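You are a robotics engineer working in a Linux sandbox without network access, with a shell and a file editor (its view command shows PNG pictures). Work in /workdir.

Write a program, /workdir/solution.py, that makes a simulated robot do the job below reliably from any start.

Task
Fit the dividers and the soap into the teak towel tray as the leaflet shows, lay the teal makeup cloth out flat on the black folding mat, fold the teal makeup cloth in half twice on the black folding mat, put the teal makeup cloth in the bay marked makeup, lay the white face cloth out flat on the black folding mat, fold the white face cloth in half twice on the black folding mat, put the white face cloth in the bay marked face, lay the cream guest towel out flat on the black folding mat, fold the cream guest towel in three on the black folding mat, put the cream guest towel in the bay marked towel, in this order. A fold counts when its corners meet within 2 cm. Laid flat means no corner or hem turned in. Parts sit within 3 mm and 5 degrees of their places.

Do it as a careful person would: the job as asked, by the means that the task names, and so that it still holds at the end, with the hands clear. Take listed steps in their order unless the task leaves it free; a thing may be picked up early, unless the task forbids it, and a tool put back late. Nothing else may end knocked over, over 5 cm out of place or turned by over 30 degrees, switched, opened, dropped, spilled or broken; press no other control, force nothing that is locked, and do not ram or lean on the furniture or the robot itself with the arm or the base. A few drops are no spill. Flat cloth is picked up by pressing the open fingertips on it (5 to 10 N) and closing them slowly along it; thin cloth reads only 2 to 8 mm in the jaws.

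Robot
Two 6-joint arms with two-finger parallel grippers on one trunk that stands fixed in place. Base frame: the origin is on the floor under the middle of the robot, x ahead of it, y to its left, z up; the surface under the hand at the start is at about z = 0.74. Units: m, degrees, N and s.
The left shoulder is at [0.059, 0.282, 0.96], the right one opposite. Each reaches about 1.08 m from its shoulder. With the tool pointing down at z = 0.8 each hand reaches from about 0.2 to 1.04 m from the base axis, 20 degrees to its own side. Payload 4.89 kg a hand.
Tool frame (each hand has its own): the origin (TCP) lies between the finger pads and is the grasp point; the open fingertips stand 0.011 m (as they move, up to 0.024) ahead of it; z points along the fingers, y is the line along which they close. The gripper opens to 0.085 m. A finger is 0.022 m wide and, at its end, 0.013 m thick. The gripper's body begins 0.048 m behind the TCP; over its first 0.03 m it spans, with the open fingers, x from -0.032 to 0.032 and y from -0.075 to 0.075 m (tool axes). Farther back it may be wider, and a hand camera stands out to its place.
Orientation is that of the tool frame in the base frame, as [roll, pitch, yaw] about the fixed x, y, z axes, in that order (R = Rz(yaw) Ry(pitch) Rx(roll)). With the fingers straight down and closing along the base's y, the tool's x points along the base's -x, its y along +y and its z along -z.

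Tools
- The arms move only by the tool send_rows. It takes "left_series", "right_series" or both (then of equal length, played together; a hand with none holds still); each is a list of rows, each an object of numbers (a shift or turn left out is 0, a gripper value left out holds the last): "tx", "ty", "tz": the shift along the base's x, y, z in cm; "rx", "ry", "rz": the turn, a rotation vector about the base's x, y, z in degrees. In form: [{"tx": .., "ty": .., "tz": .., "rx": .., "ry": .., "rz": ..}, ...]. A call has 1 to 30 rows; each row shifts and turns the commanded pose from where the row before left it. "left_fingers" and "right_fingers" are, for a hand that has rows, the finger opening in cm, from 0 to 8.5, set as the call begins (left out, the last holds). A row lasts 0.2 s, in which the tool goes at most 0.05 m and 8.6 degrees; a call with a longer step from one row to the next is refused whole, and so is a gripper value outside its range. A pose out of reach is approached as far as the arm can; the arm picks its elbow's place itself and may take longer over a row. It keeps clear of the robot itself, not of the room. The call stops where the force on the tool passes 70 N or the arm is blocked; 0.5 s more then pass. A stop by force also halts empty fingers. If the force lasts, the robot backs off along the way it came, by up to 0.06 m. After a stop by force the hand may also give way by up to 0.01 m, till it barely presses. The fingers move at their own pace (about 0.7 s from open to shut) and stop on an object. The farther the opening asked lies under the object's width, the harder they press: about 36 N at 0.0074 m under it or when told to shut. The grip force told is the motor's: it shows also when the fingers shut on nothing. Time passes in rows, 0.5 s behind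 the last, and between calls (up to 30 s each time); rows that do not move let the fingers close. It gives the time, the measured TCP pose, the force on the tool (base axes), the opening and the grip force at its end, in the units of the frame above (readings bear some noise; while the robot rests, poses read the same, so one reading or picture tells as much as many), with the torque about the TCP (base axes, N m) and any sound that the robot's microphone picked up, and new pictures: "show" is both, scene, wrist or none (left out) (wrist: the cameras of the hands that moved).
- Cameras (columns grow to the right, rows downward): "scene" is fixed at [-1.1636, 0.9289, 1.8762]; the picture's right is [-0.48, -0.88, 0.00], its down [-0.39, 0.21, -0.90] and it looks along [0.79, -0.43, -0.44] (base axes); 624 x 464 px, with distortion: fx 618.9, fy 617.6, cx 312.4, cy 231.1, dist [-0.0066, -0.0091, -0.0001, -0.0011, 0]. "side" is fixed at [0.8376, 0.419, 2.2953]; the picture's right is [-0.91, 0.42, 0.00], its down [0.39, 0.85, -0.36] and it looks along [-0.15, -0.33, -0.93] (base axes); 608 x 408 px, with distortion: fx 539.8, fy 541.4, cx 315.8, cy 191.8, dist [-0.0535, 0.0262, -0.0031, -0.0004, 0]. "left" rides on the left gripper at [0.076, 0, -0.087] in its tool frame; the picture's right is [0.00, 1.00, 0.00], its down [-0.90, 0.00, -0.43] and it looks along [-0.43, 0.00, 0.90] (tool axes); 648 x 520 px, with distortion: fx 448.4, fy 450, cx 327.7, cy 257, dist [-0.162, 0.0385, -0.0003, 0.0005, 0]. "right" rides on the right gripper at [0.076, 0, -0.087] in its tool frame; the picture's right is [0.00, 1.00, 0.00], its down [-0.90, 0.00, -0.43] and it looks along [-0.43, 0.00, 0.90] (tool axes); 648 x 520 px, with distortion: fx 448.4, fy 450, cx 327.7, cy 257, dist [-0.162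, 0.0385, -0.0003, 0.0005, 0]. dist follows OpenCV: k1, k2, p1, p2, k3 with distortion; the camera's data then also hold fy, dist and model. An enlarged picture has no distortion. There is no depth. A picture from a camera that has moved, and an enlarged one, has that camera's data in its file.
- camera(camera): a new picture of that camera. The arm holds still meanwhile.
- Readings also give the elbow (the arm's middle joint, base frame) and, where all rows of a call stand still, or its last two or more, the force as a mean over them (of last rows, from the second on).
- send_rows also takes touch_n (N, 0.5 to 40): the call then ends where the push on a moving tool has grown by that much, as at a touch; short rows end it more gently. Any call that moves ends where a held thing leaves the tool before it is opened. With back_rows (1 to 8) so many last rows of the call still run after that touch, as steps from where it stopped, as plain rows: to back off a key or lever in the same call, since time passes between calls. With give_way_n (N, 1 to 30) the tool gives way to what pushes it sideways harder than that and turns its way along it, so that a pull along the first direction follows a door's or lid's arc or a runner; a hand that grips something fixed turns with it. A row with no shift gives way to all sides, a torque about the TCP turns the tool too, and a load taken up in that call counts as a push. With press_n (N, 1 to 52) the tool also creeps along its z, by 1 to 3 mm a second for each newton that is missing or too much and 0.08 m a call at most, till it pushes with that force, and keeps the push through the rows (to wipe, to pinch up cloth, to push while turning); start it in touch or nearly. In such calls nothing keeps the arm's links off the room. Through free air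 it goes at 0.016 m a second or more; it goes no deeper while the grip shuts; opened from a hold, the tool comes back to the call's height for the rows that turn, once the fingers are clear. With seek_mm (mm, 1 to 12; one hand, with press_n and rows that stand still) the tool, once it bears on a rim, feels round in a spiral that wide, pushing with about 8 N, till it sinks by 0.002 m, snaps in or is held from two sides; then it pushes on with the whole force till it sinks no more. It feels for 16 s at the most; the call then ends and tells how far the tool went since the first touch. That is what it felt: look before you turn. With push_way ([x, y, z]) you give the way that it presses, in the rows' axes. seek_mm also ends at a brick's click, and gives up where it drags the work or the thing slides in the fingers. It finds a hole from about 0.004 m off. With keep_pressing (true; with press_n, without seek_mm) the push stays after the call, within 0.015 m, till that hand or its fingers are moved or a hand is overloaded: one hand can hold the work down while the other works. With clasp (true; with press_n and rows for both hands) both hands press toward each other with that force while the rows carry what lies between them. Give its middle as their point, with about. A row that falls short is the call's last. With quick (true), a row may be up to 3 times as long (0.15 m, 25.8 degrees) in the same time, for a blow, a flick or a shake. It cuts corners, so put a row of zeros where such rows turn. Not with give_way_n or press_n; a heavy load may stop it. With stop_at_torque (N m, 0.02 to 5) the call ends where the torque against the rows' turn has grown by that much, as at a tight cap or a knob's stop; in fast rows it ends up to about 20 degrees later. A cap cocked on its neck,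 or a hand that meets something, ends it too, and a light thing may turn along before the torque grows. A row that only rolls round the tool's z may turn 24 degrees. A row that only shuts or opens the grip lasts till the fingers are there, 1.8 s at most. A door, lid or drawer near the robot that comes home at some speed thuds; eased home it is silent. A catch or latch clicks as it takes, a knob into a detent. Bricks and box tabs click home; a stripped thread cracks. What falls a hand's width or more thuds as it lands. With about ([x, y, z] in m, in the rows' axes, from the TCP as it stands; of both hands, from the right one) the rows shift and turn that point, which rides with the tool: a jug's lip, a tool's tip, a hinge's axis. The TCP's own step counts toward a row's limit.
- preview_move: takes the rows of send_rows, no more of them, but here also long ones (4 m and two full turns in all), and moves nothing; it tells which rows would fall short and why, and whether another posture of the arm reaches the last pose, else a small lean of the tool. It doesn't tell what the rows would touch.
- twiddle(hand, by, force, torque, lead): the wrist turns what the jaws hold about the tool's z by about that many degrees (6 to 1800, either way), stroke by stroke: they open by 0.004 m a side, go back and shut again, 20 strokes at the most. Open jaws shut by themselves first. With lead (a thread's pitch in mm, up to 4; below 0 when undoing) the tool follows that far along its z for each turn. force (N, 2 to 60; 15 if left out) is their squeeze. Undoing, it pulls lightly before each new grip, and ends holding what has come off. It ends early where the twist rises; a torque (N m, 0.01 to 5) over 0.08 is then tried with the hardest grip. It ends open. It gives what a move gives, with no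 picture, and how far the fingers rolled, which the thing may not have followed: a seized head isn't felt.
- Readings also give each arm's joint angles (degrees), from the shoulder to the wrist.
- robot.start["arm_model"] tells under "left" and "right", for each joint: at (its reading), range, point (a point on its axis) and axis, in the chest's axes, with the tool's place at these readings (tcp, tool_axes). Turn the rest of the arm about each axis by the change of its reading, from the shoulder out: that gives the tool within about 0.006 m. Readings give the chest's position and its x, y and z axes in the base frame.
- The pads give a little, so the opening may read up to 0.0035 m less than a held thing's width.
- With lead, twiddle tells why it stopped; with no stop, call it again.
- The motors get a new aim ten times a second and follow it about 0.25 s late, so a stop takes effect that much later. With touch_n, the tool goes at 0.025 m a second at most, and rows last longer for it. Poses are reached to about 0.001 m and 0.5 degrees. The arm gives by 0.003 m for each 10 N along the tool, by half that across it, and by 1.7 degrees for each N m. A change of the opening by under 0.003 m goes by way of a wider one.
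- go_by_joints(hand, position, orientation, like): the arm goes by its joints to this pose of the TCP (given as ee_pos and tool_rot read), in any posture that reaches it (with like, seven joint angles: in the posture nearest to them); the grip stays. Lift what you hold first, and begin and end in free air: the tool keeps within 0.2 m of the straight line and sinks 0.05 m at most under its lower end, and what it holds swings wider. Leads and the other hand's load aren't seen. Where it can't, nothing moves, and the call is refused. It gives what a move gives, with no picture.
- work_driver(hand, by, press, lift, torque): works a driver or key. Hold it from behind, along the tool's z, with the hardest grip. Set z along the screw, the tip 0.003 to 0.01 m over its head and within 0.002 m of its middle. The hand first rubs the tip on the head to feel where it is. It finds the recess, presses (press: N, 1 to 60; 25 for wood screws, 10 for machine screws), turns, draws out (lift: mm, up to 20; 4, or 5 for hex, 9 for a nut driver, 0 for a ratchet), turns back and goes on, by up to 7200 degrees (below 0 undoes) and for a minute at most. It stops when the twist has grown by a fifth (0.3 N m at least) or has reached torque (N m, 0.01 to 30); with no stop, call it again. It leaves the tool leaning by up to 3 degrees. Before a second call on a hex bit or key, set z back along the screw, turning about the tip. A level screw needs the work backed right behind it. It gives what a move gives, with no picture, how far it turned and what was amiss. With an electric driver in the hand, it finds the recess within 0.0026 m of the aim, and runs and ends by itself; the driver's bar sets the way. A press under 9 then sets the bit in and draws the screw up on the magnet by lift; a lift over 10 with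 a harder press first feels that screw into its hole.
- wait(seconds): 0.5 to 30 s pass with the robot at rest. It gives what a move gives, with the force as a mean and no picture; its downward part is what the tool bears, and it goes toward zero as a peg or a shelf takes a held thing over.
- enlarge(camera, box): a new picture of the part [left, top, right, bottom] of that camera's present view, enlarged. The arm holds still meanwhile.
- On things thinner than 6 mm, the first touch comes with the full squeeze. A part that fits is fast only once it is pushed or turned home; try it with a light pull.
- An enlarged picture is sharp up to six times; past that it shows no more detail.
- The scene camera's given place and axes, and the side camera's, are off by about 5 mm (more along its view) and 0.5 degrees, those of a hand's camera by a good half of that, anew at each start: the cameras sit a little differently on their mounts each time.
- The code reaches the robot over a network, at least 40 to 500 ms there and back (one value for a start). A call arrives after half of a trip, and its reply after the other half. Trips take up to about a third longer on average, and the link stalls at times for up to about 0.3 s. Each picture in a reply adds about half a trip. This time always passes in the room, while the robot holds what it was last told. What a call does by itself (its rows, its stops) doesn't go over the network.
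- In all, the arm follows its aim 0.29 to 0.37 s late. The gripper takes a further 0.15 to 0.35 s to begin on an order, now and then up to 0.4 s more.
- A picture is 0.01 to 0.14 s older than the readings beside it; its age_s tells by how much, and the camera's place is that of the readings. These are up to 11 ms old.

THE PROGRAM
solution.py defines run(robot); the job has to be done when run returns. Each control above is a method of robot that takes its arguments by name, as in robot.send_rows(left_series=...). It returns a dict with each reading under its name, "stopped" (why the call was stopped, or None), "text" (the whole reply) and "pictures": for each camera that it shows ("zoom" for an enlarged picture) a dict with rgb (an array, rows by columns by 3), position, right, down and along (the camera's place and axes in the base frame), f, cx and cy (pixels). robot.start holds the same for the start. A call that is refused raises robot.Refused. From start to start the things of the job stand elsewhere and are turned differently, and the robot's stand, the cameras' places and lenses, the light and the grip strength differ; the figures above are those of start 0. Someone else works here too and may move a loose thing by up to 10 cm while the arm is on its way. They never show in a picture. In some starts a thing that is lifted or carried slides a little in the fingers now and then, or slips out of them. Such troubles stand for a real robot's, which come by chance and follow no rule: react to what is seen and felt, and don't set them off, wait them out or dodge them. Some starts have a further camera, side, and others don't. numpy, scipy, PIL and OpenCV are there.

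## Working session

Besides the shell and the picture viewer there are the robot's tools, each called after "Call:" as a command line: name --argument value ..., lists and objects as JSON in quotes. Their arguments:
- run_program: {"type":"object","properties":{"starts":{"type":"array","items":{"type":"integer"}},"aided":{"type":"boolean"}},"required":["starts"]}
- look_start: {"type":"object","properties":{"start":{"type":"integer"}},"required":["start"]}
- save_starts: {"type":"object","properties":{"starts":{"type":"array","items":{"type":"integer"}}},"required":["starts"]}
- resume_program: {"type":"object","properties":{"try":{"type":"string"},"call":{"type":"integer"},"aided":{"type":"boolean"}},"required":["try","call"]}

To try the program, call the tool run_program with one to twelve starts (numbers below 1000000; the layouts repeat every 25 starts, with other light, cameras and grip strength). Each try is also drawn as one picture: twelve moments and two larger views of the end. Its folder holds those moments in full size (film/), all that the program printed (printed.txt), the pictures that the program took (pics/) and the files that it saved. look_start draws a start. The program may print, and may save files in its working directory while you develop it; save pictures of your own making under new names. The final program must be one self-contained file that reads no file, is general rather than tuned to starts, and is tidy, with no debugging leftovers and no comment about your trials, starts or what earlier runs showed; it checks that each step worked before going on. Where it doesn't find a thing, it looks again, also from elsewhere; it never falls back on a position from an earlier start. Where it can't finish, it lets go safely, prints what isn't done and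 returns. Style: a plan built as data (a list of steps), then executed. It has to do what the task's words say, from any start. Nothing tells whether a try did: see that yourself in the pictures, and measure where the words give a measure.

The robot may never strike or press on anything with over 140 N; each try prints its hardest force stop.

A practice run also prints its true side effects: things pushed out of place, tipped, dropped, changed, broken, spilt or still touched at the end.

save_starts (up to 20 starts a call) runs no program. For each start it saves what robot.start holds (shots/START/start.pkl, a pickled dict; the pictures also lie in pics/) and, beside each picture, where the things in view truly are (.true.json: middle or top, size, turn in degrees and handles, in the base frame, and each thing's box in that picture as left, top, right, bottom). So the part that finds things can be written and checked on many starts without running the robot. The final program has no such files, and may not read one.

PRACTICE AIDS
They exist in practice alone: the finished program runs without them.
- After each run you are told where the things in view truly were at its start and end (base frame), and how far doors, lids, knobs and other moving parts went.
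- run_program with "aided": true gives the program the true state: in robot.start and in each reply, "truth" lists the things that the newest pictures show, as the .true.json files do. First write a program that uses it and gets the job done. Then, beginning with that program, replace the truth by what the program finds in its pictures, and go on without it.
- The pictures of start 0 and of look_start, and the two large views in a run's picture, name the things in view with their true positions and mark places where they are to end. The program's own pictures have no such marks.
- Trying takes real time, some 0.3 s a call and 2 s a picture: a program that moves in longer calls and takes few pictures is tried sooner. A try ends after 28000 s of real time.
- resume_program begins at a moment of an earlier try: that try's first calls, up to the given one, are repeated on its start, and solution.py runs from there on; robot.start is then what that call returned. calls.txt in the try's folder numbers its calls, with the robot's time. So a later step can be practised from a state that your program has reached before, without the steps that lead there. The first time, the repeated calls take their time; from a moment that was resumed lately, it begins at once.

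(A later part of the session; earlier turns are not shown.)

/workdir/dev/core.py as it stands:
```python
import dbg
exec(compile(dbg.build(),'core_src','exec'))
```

View /workdir/v/a.png

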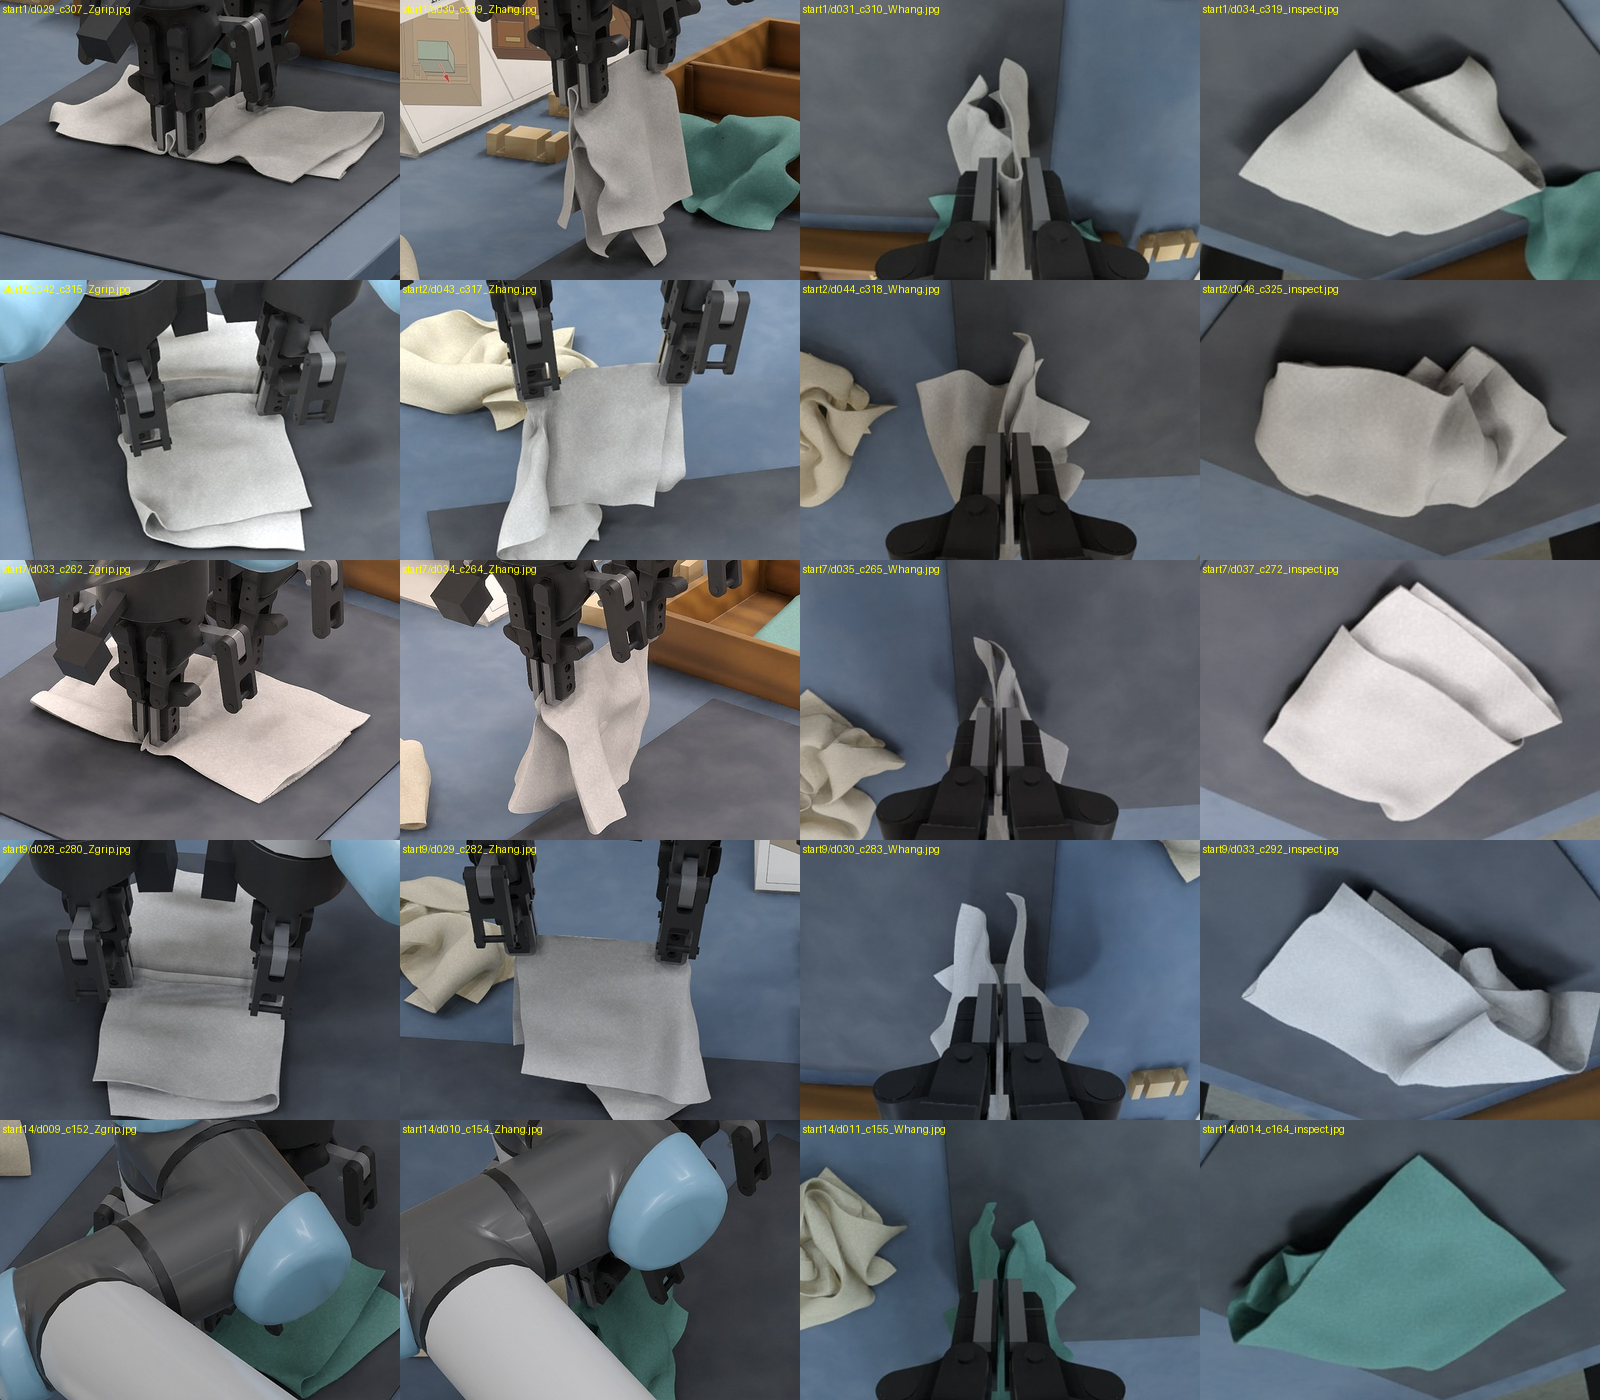

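```bash
cd /workdir; ls; ls dev tools runs | head -150; wc -l dev/*.py; cat solution.py
```

```text
dev
pics
runs
shots
solution.py
start0
tools
v
dev:
__pycache__
base.py
core.py
dbg.py
fake.py
looks.py
off.py
old_p5.txt
old_p5b.txt
p1_motion.py
p2_vision.py
p3_eyes.py
p4_parts.py
p5_cloth.py
replay.py
truth.py
vis.py

runs:
003_start0
004_start0
005_start0
006_start3
006_start4
006_start5
006_start6
006_start7
006_start8
007_start3
007_start4
007_start5
007_start6
007_start7
007_start8
008_start0
008_start1
008_start10
008_start11
008_start12
008_start13
008_start14
008_start15
008_start16
008_start18
008_start2
008_start9
009_start4
010_start0
010_start1
010_start11
010_start12
010_start14
010_start15
010_start16
010_start19
010_start2
010_start20
010_start5
010_start9
011_start0
011_start1
011_start11
011_start12
011_start14
011_start15
011_start2
011_start9
012_start0
012_start1
012_start14
012_start17
012_start18
012_start19
012_start2
012_start3
012_start4
012_start6
012_start7
012_start9
013_start4
014_start4
015_start4
016_start0
016_start1
016_start14
016_start17
016_start18
016_start19
016_start2
016_start3
016_start4
016_start6
016_start7
016_start9
017_start0
017_start1
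017_start11
017_start14
017_start15
017_start19
017_start2
017_start3
017_start4
017_start6
017_start7
017_start9

tools:
crop.py
grid.py
last.sh
mont.py
states.sh
summ.py
  101 dev/base.py
    2 dev/core.py
   95 dev/dbg.py
   24 dev/fake.py
   20 dev/looks.py
   16 dev/off.py
  285 dev/p1_motion.py
  288 dev/p2_vision.py
   68 dev/p3_eyes.py
  287 dev/p4_parts.py
  467 dev/p5_cloth.py
    9 dev/replay.py
    6 dev/truth.py
   12 dev/vis.py
 1680 total
import sys,os; sys.path.insert(0,'/workdir/dev')
import core,dbg,truth,numpy as np,itertools
from core import *
STARTS=[0,1,2,3,4,6,7,9,11,14,15,19]
SECOND=[dict(second='over',w2=0.036,height=0.007),dict(second='middle',w2=0.045,offset=0.008,inset=0.009,toe=4),
        dict(second='over',w2=0.044,height=0.006),dict(second='middle',w2=0.055,offset=0.012,inset=0.010,toe=3),
        dict(second='over',w2=0.032,height=0.008),dict(second='middle',w2=0.055,offset=0.006,inset=0.008,toe=7)]
STOW=[dict(w3=0.045,tilt3=3.5,flip=True,low=0.014),dict(w3=0.045,tilt3=3.5,flip=False,low=0.010),dict(w3=0.036,tilt3=5,flip=True,low=0.025),dict(w3=0.058,tilt3=3,flip=False,low=0.008)]
def run(robot):
    spy=dbg.Spy(robot); dbg.hook(core,spy); n=STARTS.index(dbg.layout()) if dbg.layout() in STARTS else dbg.layout()
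    def main():
        a=Arms(spy); e=Eyes(a); e.calibrate(); t=TrayWork(a,e); w=ClothWork(a,e,t); dbg.snaps(core,spy,a,e)
        def attempt(f,*args):
            try: f(*args); return True
            except Trouble as x: spy.say('TROUBLE',f.__name__,x); print(f.__name__,str(x)[:60],end='; '); a.clear_away()
        if not os.environ.get('NORIGID'):
          for part in (LONG,SHORT,SOAP): attempt(t.fit,part) or attempt(t.fit,part)
        else: t.find_tray()
        for i,cloth in enumerate((TEAL,WHITE,CREAM)):
            if spy.t>900: break
            core.V.clear(); core.V.update(SECOND[(2*n+i+n//3)%6]); core.V.update(STOW[(n+i+n//4)%4]); core.V['rel']=['sweep','drop','sweep'][(n+i)%3]
            spy.say('CLOTH',cloth.name,core.V); dbg.TAG[0]='heap'
            attempt(w.lay_flat,cloth,11); dbg.TAG[0]='flat'
            attempt(w.fold_in_three if cloth is CREAM else w.fold_twice,cloth); dbg.TAG[0]='pick'
            attempt(w.stow,cloth)
        a.travel({h:e.parked(h) for h in HANDS})
    dbg.guarded(spy,main)
```

```bash
cd /workdir/dev; cat p1_motion.py
```

```text
import itertools

import cv2
import numpy as np
from scipy import ndimage, optimize, spatial
from scipy.spatial.transform import Rotation

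HANDS = ("left", "right")
SIDE = {"left": 1, "right": -1}
OTHER = {"left": "right", "right": "left"}

# The robot (m).
TIP = 0.024                                  # shut fingertips ahead of the TCP
WRIST = 0.242                                # wrist centre behind the TCP
ARM_LENGTH = 0.805                           # usable distance from shoulder to first wrist joint
LENS = np.array([0.076, 0.0, -0.087])        # hand camera in the tool frame
WIDE = 0.085
LEANS = [s * t for t in (0, 2, 4, 6, 8, 10, 13, 16, 20, 24, 28, 32) for s in (1, -1)][1:]
FINGERS_DOWN = Rotation.from_euler("xyz", [180, 0, 180], degrees=True)


def note(*a):
    pass


def draw(*a, **k):
    pass


def snap(*a, **k):
    pass


class Trouble(Exception):
    """A move or a check went wrong; the step may be tried again."""


# ---------------------------------------------------------------- geometry

def unit(v):
    return np.asarray(v, float) / max(np.linalg.norm(v), 1e-9)


def heading(v):
    return np.degrees(np.arctan2(v[1], v[0]))


def way(angle):
    return np.array([np.cos(np.radians(angle)), np.sin(np.radians(angle))])


def across(v):
    return np.array([-v[1], v[0]])


def wrap(angle, period=360):
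    return (angle + period / 2) % period - period / 2


def pose(xy, z, yaw=0.0, lean=(0.0, 0.0)):
    """Fingertip point, turn about the vertical and the level way the fingers lean (degrees).

    At yaw 0 the jaws close along y and the camera is on the robot's side of the hand."""
    return np.array([xy[0], xy[1], z, yaw, lean[0], lean[1]], float)


def shifted(q, xy=(0.0, 0.0), z=0.0):
    return q + pose(xy, z)


def rotation_of(q):
    return (Rotation.from_rotvec([q[5], -q[4], 0], degrees=True)
            * Rotation.from_euler("z", q[3], degrees=True) * FINGERS_DOWN)


def tcp_of(q):
    return q[:3] - rotation_of(q).apply([0, 0, TIP])


def shoulder(hand):
    return np.array([0.06, 0.42 * SIDE[hand], 0.96])


def wrist_of(hand, q):
    """Wrist centre, second and first wrist joint, and the shoulder joint in the forearm's plane."""
    axis = rotation_of(q).apply([0, 0, 1])
    wrist = q[:3] - (WRIST + TIP) * axis
    out = (wrist - shoulder(hand))[:2]
    turn = heading(out) + SIDE[hand] * np.degrees(np.arcsin(min(1, 0.134 / np.linalg.norm(out))))
    normal = np.append(across(way(turn)), 0)
    second = wrist - 0.1 * unit(np.cross(axis, normal))
    return wrist, second, second + 0.134 * SIDE[hand] * normal, shoulder(hand)


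def arm_stretch(hand, q):
    first, root = wrist_of(hand, q)[2:]
    return np.linalg.norm(first - root)


def arm_spheres(hand, q):
    """Rows of (x, y, z, radius) that roughly fill the hand, its camera and plug, the wrist and the forearm."""
    wrist, second, first, root = wrist_of(hand, q)
    half = (first - root) / 2
    up = unit(np.cross(half, np.cross([0, 0, 1], half)))
    elbow = root + half + up * np.sqrt(max(0, 0.41 ** 2 - half @ half))
    x, y, z = rotation_of(q).as_matrix().T
    body = q[:3] - 0.09 * z
    links = [(q[:3] - 0.01 * z, body, 0.016), (body - 0.04 * y, body + 0.04 * y, 0.03), (body, wrist - 0.02 * z, 0.042),
             (body, tcp_of(q) + LENS[0] * x + LENS[2] * z, 0.028), (body - 0.034 * x, body - 0.034 * x - 0.05 * z, 0.016),
             (wrist, second, 0.055), (second, first, 0.055), (first, elbow, 0.05)]
    return np.vstack([np.c_[np.linspace(a, b, 7), np.full(7, radius)] for a, b, radius in links])


def gap_between(a, b):
    return (spatial.distance.cdist(a[:, :3], b[:, :3]) - a[:, 3:] - b[:, 3]).min()


def arm_gap(poses):
    """The room left between the two arms."""
    return gap_between(*(arm_spheres(h, poses[h]) for h in HANDS))


def wrist_roll(hand, q):
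    """The angle of the arm's last joint."""
    wrist, second = wrist_of(hand, q)[:2]
    return q[3] + wrap(heading(rotation_of(q).inv().apply(second - wrist)) - q[3])


def in_reach(hand, q, length=ARM_LENGTH):
    return arm_stretch(hand, q) < length and abs(wrist_roll(hand, q)) < 168


def leaned(hand, q, along=None, length=ARM_LENGTH):
    """The pose, leaned just far enough to be in reach (away from the shoulder, or along a line)."""
    out = unit(q[:2] - shoulder(hand)[:2])
    step = out if along is None else along * np.sign(along @ out)
    q = q.copy()
    for _ in range(45):
        if arm_stretch(hand, q) < length:
            break
        q[4:] += step
    return q


def paired(poses, lines=None, above=0.0):
    """Both poses, leaned as little as will keep them in reach and clear of each other.

    Each hand leans along its line only. The poses stay good that far above. None if no lean will do."""
    def usable(h, q):
        return in_reach(h, q) and in_reach(h, shifted(q, z=above))

    if all(usable(h, q) for h, q in poses.items()) and arm_gap(poses) > 0.015:
        return poses
    apart = unit(poses["left"][:2] - poses["right"][:2])
    choices = []
    for h in HANDS:
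        ways = [lines[h]] if lines else [apart, unit(poses[h][:2] - shoulder(h)[:2])]
        tried = [(t * t, poses[h] + pose((0, 0), 0, 0, t * w)) for w in ways for t in LEANS]
        choices.append([(cost, q, arm_spheres(h, q)) for cost, q in tried if usable(h, q)])
    for left, right in sorted(itertools.product(*choices), key=lambda pair: pair[0][0] + pair[1][0]):
        if gap_between(left[2], right[2]) > 0.015:
            return {"left": left[1], "right": right[1]}


# ---------------------------------------------------------------- moving

class Arms:
    """Moves both hands through fingertip poses and keeps the newest readings."""

    def __init__(self, robot):
        self.robot = robot
        self.reading = robot.start
        self.aim = {h: pose((0, 0), 0) for h in HANDS}
        for h in HANDS:
            self.aim[h] = self.measured(h)

    def call(self, name, **arguments):
        try:
            reply = getattr(self.robot, name)(**arguments)
        except self.robot.Refused as refusal:
            raise Trouble(f"{name} was refused: {refusal}")
        if "left_ee_pos" in reply:
            self.reading = reply
        return reply

    def tool(self, hand):
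        return (np.array(self.reading[hand + "_ee_pos"]),
                Rotation.from_euler("xyz", self.reading[hand + "_tool_rot"], degrees=True))

    def measured(self, hand):
        tcp, turn = self.tool(hand)
        axis = turn.apply([0, 0, 1])
        lean = unit(axis[:2]) * np.degrees(np.arccos(np.clip(-axis[2], -1, 1)))
        upright = Rotation.from_rotvec([-lean[1], lean[0], 0], degrees=True) * turn
        yaw = heading(-upright.apply([1, 0, 0]))
        yaw = self.aim[hand][3] + wrap(yaw - self.aim[hand][3])
        tip = tcp + TIP * axis
        return pose(tip, tip[2], yaw, lean)

    def width(self, hand):
        return self.reading[hand + "_grip_width"]

    def force(self, hand):
        return np.array(self.reading[hand + "_force"])

    def go(self, paths, speed=0.24, fingers=None, rest=0, **options):
        """Takes each hand through its list of poses, in step. Returns whether a touch ended it."""
        paths = {h: np.atleast_2d(p) for h, p in paths.items()}
        still = {h: (p == self.aim[h]).all() for h, p in paths.items()}
        track = {h: [self.aim[h] if still[h] else self.measured(h)] for h in paths}
        for i in range(max(len(p) for p in paths.values())):
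            legs = {h: (track[h][-1], p[min(i, len(p) - 1)]) for h, p in paths.items()}
            count = 1
            for a, b in legs.values():
                turn = np.hypot(b[3] - a[3], np.linalg.norm(b[4:] - a[4:]))
                length = np.linalg.norm(b[:3] - a[:3])
                count = max(count, turn / 8, length / (0.2 * speed),
                            (length + TIP * np.radians(np.linalg.norm(b[4:] - a[4:]))) / 0.049)
            for h, (a, b) in legs.items():
                track[h] += list(np.linspace(a, b, int(np.ceil(count)) + 1)[1:])
        for poses in track.values():
            poses += [poses[-1]] * rest
        total = len(next(iter(track.values()))) - 1
        size = int(np.ceil(total / np.ceil(total / 30)))
        for first in range(0, total, size):
            part = {h: poses[first:first + size + 1] for h, poses in track.items()}
            arguments = {h + "_series": [row_between(a, b) for a, b in zip(p, p[1:])] for h, p in part.items()}
            arguments.update({h + "_fingers": round(100 * w, 2) for h, w in (fingers or {}).items() if first == 0})
            stopped = self.call("send_rows", **arguments, **options)["stopped"]
            astray = False
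            for h, p in part.items():
                self.aim[h] = p[-1]
                now = self.measured(h)
                off = np.linalg.norm(now[:3] - p[-1][:3]) > 0.012 or np.abs(now[3:] - p[-1][3:]).max() > 4
                if stopped or off or "press_n" in options:
                    self.aim[h] = now
                astray |= off and "press_n" not in options
            if stopped and "as much as was asked" in stopped:
                return True
            if stopped or astray:
                raise Trouble(stopped or "an arm fell short of its aim")
        return False

    def travel(self, goals, **options):
        """A free move by the first route on which the arms keep clear of each other."""
        now, end = dict(self.aim), {**self.aim, **goals}
        wide = [{h: shifted(q[h], (-0.04, 0.13 * SIDE[h])) for h in HANDS} for q in (now, end)]
        routes = [[end], [{**now, "left": end["left"]}, end], [{**now, "right": end["right"]}, end],
                  [wide[1], end], [*wide, end]]

        def room(route):
            return min(arm_gap({h: a[h] + t * (b[h] - a[h]) for h in HANDS})
                       for a, b in zip([now] + route, route) for t in np.linspace(0.1, 1, 8))

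        route = next((r for r in routes if room(r) > 0.015), None) or max(routes, key=room)
        self.go({h: [stop[h] for stop in route] for h in HANDS}, **options)

    def settle(self, hand, q):
        """Repeats a short move until the hand reads as standing just there."""
        for _ in range(4):
            self.go({hand: q + 1e-9 * (self.aim[hand] == q)}, speed=0.08, rest=1)
            miss = self.measured(hand) - q
            note("settle", 1000 * miss[:3], miss[3:])
            if np.abs(miss[:3]).max() < 0.0005 and np.abs(miss[3:]).max() < 0.2:
                break

    def clear_away(self):
        """Opens the hands and lifts them, as far as they will go."""
        for attempt in (lambda: self.stay(HANDS, fingers={h: min(WIDE, self.width(h) + 0.015) for h in HANDS}),
                        *(lambda h=h: self.go({h: leaned(h, shifted(self.aim[h], z=max(0, 0.9 - self.aim[h][2])))})
                          for h in HANDS)):
            try:
                attempt()
            except Trouble:
                pass

    def stay(self, hands, rows=1, **options):
        return self.go({h: self.aim[h] for h in hands}, rest=rows - 1, **options)


def row_between(a, b):
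    shift = 100 * (tcp_of(b) - tcp_of(a))
    turn = (rotation_of(b) * rotation_of(a).inv()).as_rotvec(degrees=True)
    return {k: round(float(v), 4) for k, v in zip(("tx", "ty", "tz", "rx", "ry", "rz"), (*shift, *turn))}
```

```bash
cd /workdir/dev; cat p2_vision.py p3_eyes.py
```

```text
# ---------------------------------------------------------------- seeing

TABLE = 0.74

# Hand-camera pixels that the open fingers and the gripper cover, as parts of the picture's size.
GRIPPER_SHADOW = [[(0, 0.76), (0.10, 0.68), (0.19, 0.58), (0.29, 0.58), (0.30, 0.72), (0.24, 0.96), (0, 1)],
                  [(1, 0.76), (0.91, 0.68), (0.82, 0.58), (0.72, 0.58), (0.70, 0.72), (0.77, 0.96), (1, 1)],
                  [(0, 0.95), (1, 0.95), (1, 1), (0, 1)]]


class View:
    """One picture with its camera. Colours are (brightness, red, blue) logs against the table's."""

    def __init__(self, picture, mount=np.zeros(6)):
        self.rgb = picture["rgb"]
        self.told = (np.array(picture["position"], float),
                     Rotation.from_matrix([picture["right"], picture["down"], picture["along"]]))
        self.place, self.axes = self.camera(mount)
        self.focal = np.array([picture["f"], picture.get("fy", picture["f"])], float)
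        self.centre = np.array([picture["cx"], picture["cy"]], float)
        self.dist = np.array(picture.get("dist", np.zeros(5)), float)
        self.size = np.array(self.rgb.shape[1::-1])
        hidden = np.zeros(self.rgb.shape[:2], np.uint8)
        for outline in GRIPPER_SHADOW:
            cv2.fillPoly(hidden, [(np.array(outline) * self.size).astype(np.int32)], 1)
        self.clear = hidden == 0
        smooth = log_colours(cv2.GaussianBlur(self.rgb.astype(np.float32), (0, 0), 3))[self.clear]
        smooth = smooth[smooth[:, 0] > np.log(35)]
        table = np.median(smooth[smooth[:, 2] >= np.quantile(smooth[:, 2], 0.85)], axis=0)
        table = np.median(smooth[np.abs(smooth - table)[:, 1:].max(1) < 0.045], axis=0)
        self.colour = log_colours(cv2.GaussianBlur(self.rgb.astype(np.float32), (0, 0), 0.7)) - table

    def camera(self, mount):
        """The camera's place and axes, corrected by a shift and a turn on its mount."""
        place, turn = self.told
        return place + turn.inv().apply(mount[:3]), (Rotation.from_rotvec(mount[3:]) * turn).as_matrix()

    def pixels(self, points):
        local = (np.asarray(points, float) - self.place) @ self.axes.T
        x, y = np.moveaxis(local[..., :2] / np.maximum(local[..., 2:], 1e-3), -1, 0)
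        k1, k2, p1, p2, k3 = self.dist
        r = np.minimum(x * x + y * y, 2.0)
        gain = 1 + r * (k1 + r * (k2 + r * k3))
        bent = np.stack([x * gain + 2 * p1 * x * y + p2 * (r + 2 * x * x),
                         y * gain + p1 * (r + 2 * y * y) + 2 * p2 * x * y], -1)
        return bent * self.focal + self.centre

    def sample(self, points):
        """Colours at a grid of points in space, and whether each is in clear view."""
        uv = self.pixels(points).astype(np.float32)
        colour = cv2.remap(self.colour, uv, None, cv2.INTER_LINEAR)
        return colour, cv2.remap(self.clear.astype(np.uint8), uv, None, cv2.INTER_NEAREST) > 0

    def edges(self, points, outward, contrast, reach):
        """Where the contrast falls most steeply near each point: which points have such an edge, and its rays."""
        steps = np.linspace(-reach - 0.002, reach + 0.002, 2 * int((reach + 0.002) / 0.00025) + 1)
        lines = points[:, None] + steps[:, None] * outward[:, None]
        shade = cv2.remap(self.rgb.astype(np.float32) @ np.float32(contrast), self.pixels(lines).astype(np.float32),
                          None, cv2.INTER_CUBIC)
        pixel = np.linalg.norm(points.mean(0) - self.place) / self.focal[0]
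        fall = -ndimage.gaussian_filter1d(shade, max(2, 0.9 * pixel / 0.00025), axis=1, order=1)
        best = 6 + fall[:, 6:-6].argmax(1)
        before, peak, after = (fall[np.arange(len(points)), best + k] for k in (-1, 0, 1))
        offset = steps[best] + 0.00025 * np.clip((after - before) / (4 * peak - 2 * before - 2 * after + 1e-9), -1, 1)
        good = self.sample(lines)[1].all(1) & (peak * pixel / 0.00025 > 3.5) & (peak >= np.maximum(before, after))
        return good, ((points + offset[:, None] * outward - self.place) @ self.axes.T)[good]


def log_colours(rgb):
    r, g, b = np.moveaxis(np.log(rgb + 2), -1, 0)
    return np.stack([g, r - g, b - g], -1)


class Chart:
    """A view redrawn from straight above on a level plane: rows run along x, columns along y."""

    def __init__(self, view, middle, half, z, cell=0.001):
        self.cell = cell
        self.origin = np.asarray(middle, float) - half
        rows, columns = (2 * np.asarray(half) / cell).astype(int)
        self.xy = self.origin + cell * np.moveaxis(np.mgrid[:rows, :columns], 0, -1)
        colour, self.seen = view.sample(np.dstack([self.xy, np.full((rows, columns), z)]))
        self.light, self.red, self.blue = np.moveaxis(colour, -1, 0)

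    def box(self, middle, half, yaw=0.0):
        d = self.xy - middle
        return (np.abs(d @ way(yaw)) < half[0]) & (np.abs(d @ way(yaw + 90)) < half[1])

    def blobs(self, mask, least, trim=0.003, bridge=0.003):
        """The mask's filled patches of at least that area, the largest first."""
        mask = (mask & self.seen).astype(np.uint8)
        for operation, size in ((cv2.MORPH_OPEN, trim), (cv2.MORPH_CLOSE, bridge)):
            n = int(size / self.cell) | 1
            mask = cv2.morphologyEx(mask, operation, cv2.getStructuringElement(cv2.MORPH_ELLIPSE, (n, n)))
        contours = cv2.findContours(mask, cv2.RETR_EXTERNAL, cv2.CHAIN_APPROX_NONE)[0]
        found = [Blob(self, c) for c in contours if cv2.contourArea(c) * self.cell ** 2 > least]
        return sorted(found, key=lambda blob: -blob.area)


class Blob:
    """A patch on a chart; its outline runs anticlockwise as seen from above."""

    def __init__(self, chart, contour):
        self.chart = chart
        self.mask = cv2.drawContours(np.zeros(chart.seen.shape, np.uint8), [contour], -1, 1, -1) > 0
        self.area = self.mask.sum() * chart.cell ** 2
        self.middle = chart.xy[self.mask].mean(0)
        points = chart.origin + chart.cell * contour[:, 0, ::-1]
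        if cv2.contourArea(points.astype(np.float32), True) < 0:
            points = points[::-1]
        points = ndimage.gaussian_filter1d(points, 1.0, axis=0, mode="wrap")
        ring = np.vstack([points, points[:1]])
        walked = np.append(0, np.cumsum(np.linalg.norm(np.diff(ring, axis=0), axis=1)))
        marks = np.arange(0, walked[-1], 0.001)
        self.outline = np.stack([np.interp(marks, walked, ring[:, k]) for k in (0, 1)], -1)
        self.whole = not (self.mask & ~ndimage.binary_erosion(chart.seen, iterations=3)).any()

    def covers(self, xy):
        i, j = np.round((xy - self.chart.origin) / self.chart.cell).astype(int)
        return 0 <= i < self.mask.shape[0] and 0 <= j < self.mask.shape[1] and self.mask[i, j]

    def exit(self, start, direction):
        """The last point of the outline on a line through the start."""
        near = self.outline[np.abs((self.outline - start) @ across(direction)) < 0.004]
        return start + direction * ((near - start) @ direction).max(initial=0)

    def rectangle(self):
        """Corners of the tightest rectangle round the patch, anticlockwise."""
        corners = cv2.boxPoints(cv2.minAreaRect((1000 * self.outline).astype(np.float32))) / 1000
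        return corners.astype(float)[np.argsort([heading(c - corners.mean(0)) for c in corners])]


def is_wood(c):
    return (c.red > 0.17) & (c.red - c.blue > 0.47)


def is_teal(c):
    return (c.red < -0.06) & (c.red + c.blue < -0.2)


def is_pale(c):
    return (c.red > 0.07) & (c.red < 0.36) & (c.blue < -0.08) & (c.light - 1.5 * c.blue > 0.25)


def is_white(c):
    cream = is_pale(c) & (cv2.GaussianBlur(c.blue, (0, 0), 2) < -0.25)
    cream = ndimage.binary_opening(cream, iterations=4)
    return is_pale(c) & ~ndimage.binary_dilation(cream, iterations=4)


def is_cream(c):
    return is_pale(c) & (c.blue > -0.6)


class Corner:
    """A bend in an outline: its point and angle, and how far the outline runs straight from it."""

    def __init__(self, outline, index):
        self.index = index
        self.point = outline[index]
        self.reach = [straight_run(outline, index, s) for s in (1, -1)]
        lines = []
        for s, run in zip((1, -1), self.reach):
            points = outline[(index + s * np.arange(5, np.clip(run - 8, 16, 45))) % len(outline)]
            along = np.linalg.svd(points - points.mean(0))[2][0]
            lines.append((points.mean(0), along * np.sign(along @ (points[-1] - points[0]))))
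        (a, u), (b, v) = lines
        self.angle = np.degrees(np.arccos(np.clip(u @ v, -1, 1)))
        self.inward = unit(u + v)
        meet = a + u * ((b - a) @ across(v)) / (u @ across(v) or 1e-9)
        self.blunt = np.linalg.norm(meet - self.point)
        if self.blunt < 0.008:
            self.point = meet


def straight_run(outline, index, step, slack=0.005):
    """How many millimetres the outline keeps straight from one of its points."""
    points = outline[(index + step * np.arange(min(450, len(outline) // 2))) % len(outline)] - outline[index]
    for run in range(12, len(points), 2):
        if np.abs(points[:run] @ across(unit(points[run]))).max() > slack + 0.012 * 0.001 * run:
            return run
    return len(points)


def corners_of(blob, span=16):
    """The outward bends of a patch's outline, in order."""
    p = blob.outline
    ahead, behind = np.roll(p, -span, 0) - p, np.roll(p, span, 0) - p
    angle = np.degrees(np.arctan2(ahead[:, 0] * behind[:, 1] - ahead[:, 1] * behind[:, 0],
                                  (ahead * behind).sum(1))) % 360
    sharpest = ndimage.minimum_filter1d(angle, 2 * span - 5, mode="wrap")
    return [Corner(p, i) for i in np.flatnonzero((angle == sharpest) & (angle < 150))]



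class Box:
    """An upright box: its middle and turn on the table, its half sizes and the heights of its foot and top."""

    def __init__(self, middle, yaw, half, foot, top):
        self.middle, self.yaw, self.half, self.foot, self.top = np.array(middle, float), yaw, np.array(half), foot, top
        self.support = 0.0

    def at(self, along, aside=0.0):
        return self.middle + along * way(self.yaw) + aside * way(self.yaw + 90)

    def distance(self, xy):
        local = np.array([way(self.yaw), way(self.yaw + 90)]) @ (xy - self.middle)
        return np.linalg.norm(np.maximum(np.abs(local) - self.half, 0))

    def silhouette(self, eye):
        """Points on the outline that the box shows to a camera, and the side that each belongs to."""
        points, sides = [], []
        for side in range(4):
            out, reach, span = way(self.yaw + 90 * side), self.half[side % 2], self.half[1 - side % 2]
            z = self.foot if (eye[:2] - self.middle) @ out > reach else self.top
            for t in np.linspace(-1, 1, max(8, int(span / 0.003))) * (0.95 * span - 0.0015):
                points.append([*(self.middle + reach * out + t * across(out)), z])
                sides.append(side)
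        return np.array(points), np.array(sides)

    def fit(self, views, contrast, reaches=(0.01, 0.004, 0.002), mounts=None):
        """Moves the box onto the edges that the views show.

        With mounts, one for each view, these are corrected too. Sets support: the part of the outline found."""
        free = [] if mounts is None else list({id(m): m for m in mounts}.values())
        for reach in reaches:
            found, total = [], 0
            for view in views:
                points, sides = self.silhouette(view.place)
                outward = np.c_[way(self.yaw + 90 * sides).T, np.zeros(len(sides))]
                good, rays = view.edges(points, outward, contrast, reach)
                found.append((rays, points[good, 2], sides[good]))
                total += view.sample(points[None])[1].sum()

            def misses(values):
                for k, mount in enumerate(free):
                    mount[:] = values[3 + 6 * k:9 + 6 * k] / 1000
                gaps = [(values[:3] - guess[:3]) / 100, values[3:] / 10]
                for k, (view, (rays, z, sides)) in enumerate(zip(views, found)):
                    if free:
                        view.place, view.axes = view.camera(mounts[k])
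                    sight = rays @ view.axes
                    xy = view.place[:2] + sight[:, :2] * ((z - view.place[2]) / sight[:, 2])[:, None]
                    out = way(values[2] + 90 * sides).T
                    gaps.append(((1000 * xy - values[:2]) * out).sum(1) - 1000 * self.half[sides % 2])
                return np.concatenate(gaps)

            guess = np.concatenate([1000 * self.middle, [self.yaw], *(1000 * m for m in free)])
            values = optimize.least_squares(misses, guess, loss="cauchy", f_scale=200 * reach, max_nfev=40).x
            self.gaps = misses(values)[len(values):]
            self.middle, self.yaw = values[:2] / 1000, values[2]
        self.support = (np.abs(self.gaps) < 1.2).sum() / max(total, 1)
        sides = np.concatenate([sides for _, _, sides in found])
        for side in (0, 1):
            ahead, behind = (self.gaps[sides == side + k] for k in (0, 2))
            if min(len(ahead), len(behind)) > 2:
                self.middle += way(self.yaw + 90 * side) * (np.median(ahead) - np.median(behind)) / 2000
        return self


def best_place(chart, pattern, yaws, allowed=True):
    """Where a pattern suits the chart best: its score, middle and turn.

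    The pattern lists masks, each with the half sizes of the rectangle it should fill and of a hole in that."""
    size = int(max(np.linalg.norm(outer) for _, outer, _ in pattern) / chart.cell) + 1
    xy = chart.cell * np.moveaxis(np.mgrid[-size:size + 1, -size:size + 1], 0, -1)
    best = (-1.0, None, None)
    for yaw in yaws:
        local = np.abs(xy @ np.array([way(yaw), way(yaw + 90)]).T)
        score = 0
        for mask, outer, hole in pattern:
            part = np.float32((local < outer).all(-1) & ~(local < hole).all(-1))
            score += cv2.filter2D(np.float32(mask & chart.seen), -1, part / part.sum(), borderType=cv2.BORDER_CONSTANT)
        score = ndimage.uniform_filter(score, 3) * allowed / len(pattern)
        index = np.unravel_index(score.argmax(), score.shape)
        if score[index] > best[0]:
            best = (float(score[index]), chart.xy[index], float(yaw))
    return best


def ringed(mask, half, gap=0.0):
    """The pattern of a rectangle of that mask with none of it round about."""
    return [(mask, half, 0), (~mask, np.add(half, gap + 0.01), np.add(half, gap))]


def is_mat(c):
    return (c.light < 0.05) & (np.abs(c.red - 0.12) < 0.07) & (np.abs(c.blue + 0.1) < 0.07)


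MAT = 0.743
MAT_HALF = np.array([0.145, 0.19])
DARK_ON_BLUE = (0, -0.4, -0.6)
WOOD_ON_BLUE = (0.6, 0, -0.6)


def lookout(hand, target, distance, yaw=0.0, z=TABLE, slant=0.0):
    """The pose in reach from which the clear part of the hand's picture shows the target most steeply."""
    sight = np.array([-0.25, 0, 0.968])
    out = unit(np.asarray(target) - shoulder(hand)[:2])
    for tilt in range(0, 60, 2):
        q = pose((0, 0), 0, yaw, tilt * out + (slant - 14.5) * way(yaw))
        turn = rotation_of(q)
        q[:3] = np.append(target, z) - turn.apply(distance * sight + LENS - (0, 0, TIP))
        if arm_stretch(hand, q) < ARM_LENGTH - 0.01:
            break
    return q


class Eyes:
    """The two hand cameras, and the mat by which they are calibrated."""

    def __init__(self, arms):
        self.arms = arms
        self.mounts = {h: np.zeros(6) for h in HANDS}
        self.mat = np.array([0.6, 0.0])

    def parked(self, hand, *busy):
        """A pose beside the mat and beside the places where the other hand will be busy."""
        aside = max(SIDE[hand] * xy[1] for xy in (self.mat, *busy)) + 0.42
        return pose((max(self.mat[0] - 0.2, 0.4), SIDE[hand] * min(aside, 0.75)), 1.02, -60 * SIDE[hand])

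    def take(self, hand):
        return View(self.arms.call("camera", camera=hand)["pictures"][hand], self.mounts[hand])

    def view(self, hand, target, *how):
        self.arms.travel({hand: lookout(hand, target, *how), OTHER[hand]: self.parked(OTHER[hand], target)},
                         fingers={hand: WIDE})
        return self.take(hand)

    def find_mat(self):
        targets = [(0.55, 0.0), (0.6, -0.25), (0.6, 0.3)]
        for _ in range(7):
            target = targets.pop(0)
            targets.append(target)
            chart = Chart(self.view("left" if target[1] > -0.02 else "right", target, 0.62), target, (0.36, 0.52), MAT, 0.003)
            score, middle, yaw = best_place(chart, ringed(is_mat(chart), MAT_HALF), range(-12, 13, 3))
            note("mat", score, middle, yaw)
            if score > 0.7 and chart.seen[chart.box(middle, MAT_HALF + 0.02, yaw)].all():
                return Box(middle, yaw, MAT_HALF, TABLE, MAT)
            if score > 0.55 and np.linalg.norm(middle - target) > 0.02:
                targets.insert(0, middle - (0.02, 0))
        raise Trouble("the mat is not in sight")

    def calibrate(self):
        """Finds the mat, and from several views of its edges how each camera sits on its hand."""
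        mat = self.find_mat()
        self.mat = mat.middle
        shots = [(h, self.mat + (-0.03, aside * SIDE[h]), distance, yaw * SIDE[h]) for h in HANDS
                 for aside, distance, yaw in ((-0.09, 0.48, 35), (0.13, 0.40, -15), (0.14, 0.46, -100))]
        views = [self.view(*shot) for shot in shots]
        mat.fit(views, DARK_ON_BLUE, (0.016, 0.006, 0.003, 0.002), [self.mounts[shot[0]] for shot in shots])
        note("calibrated", mat.middle, mat.yaw, mat.support, np.median(np.abs(mat.gaps)), [1000 * m for m in self.mounts.values()])
        if mat.support < 0.5:
            raise Trouble("the mat's edges don't agree between the views")
        self.mat = mat.middle
```

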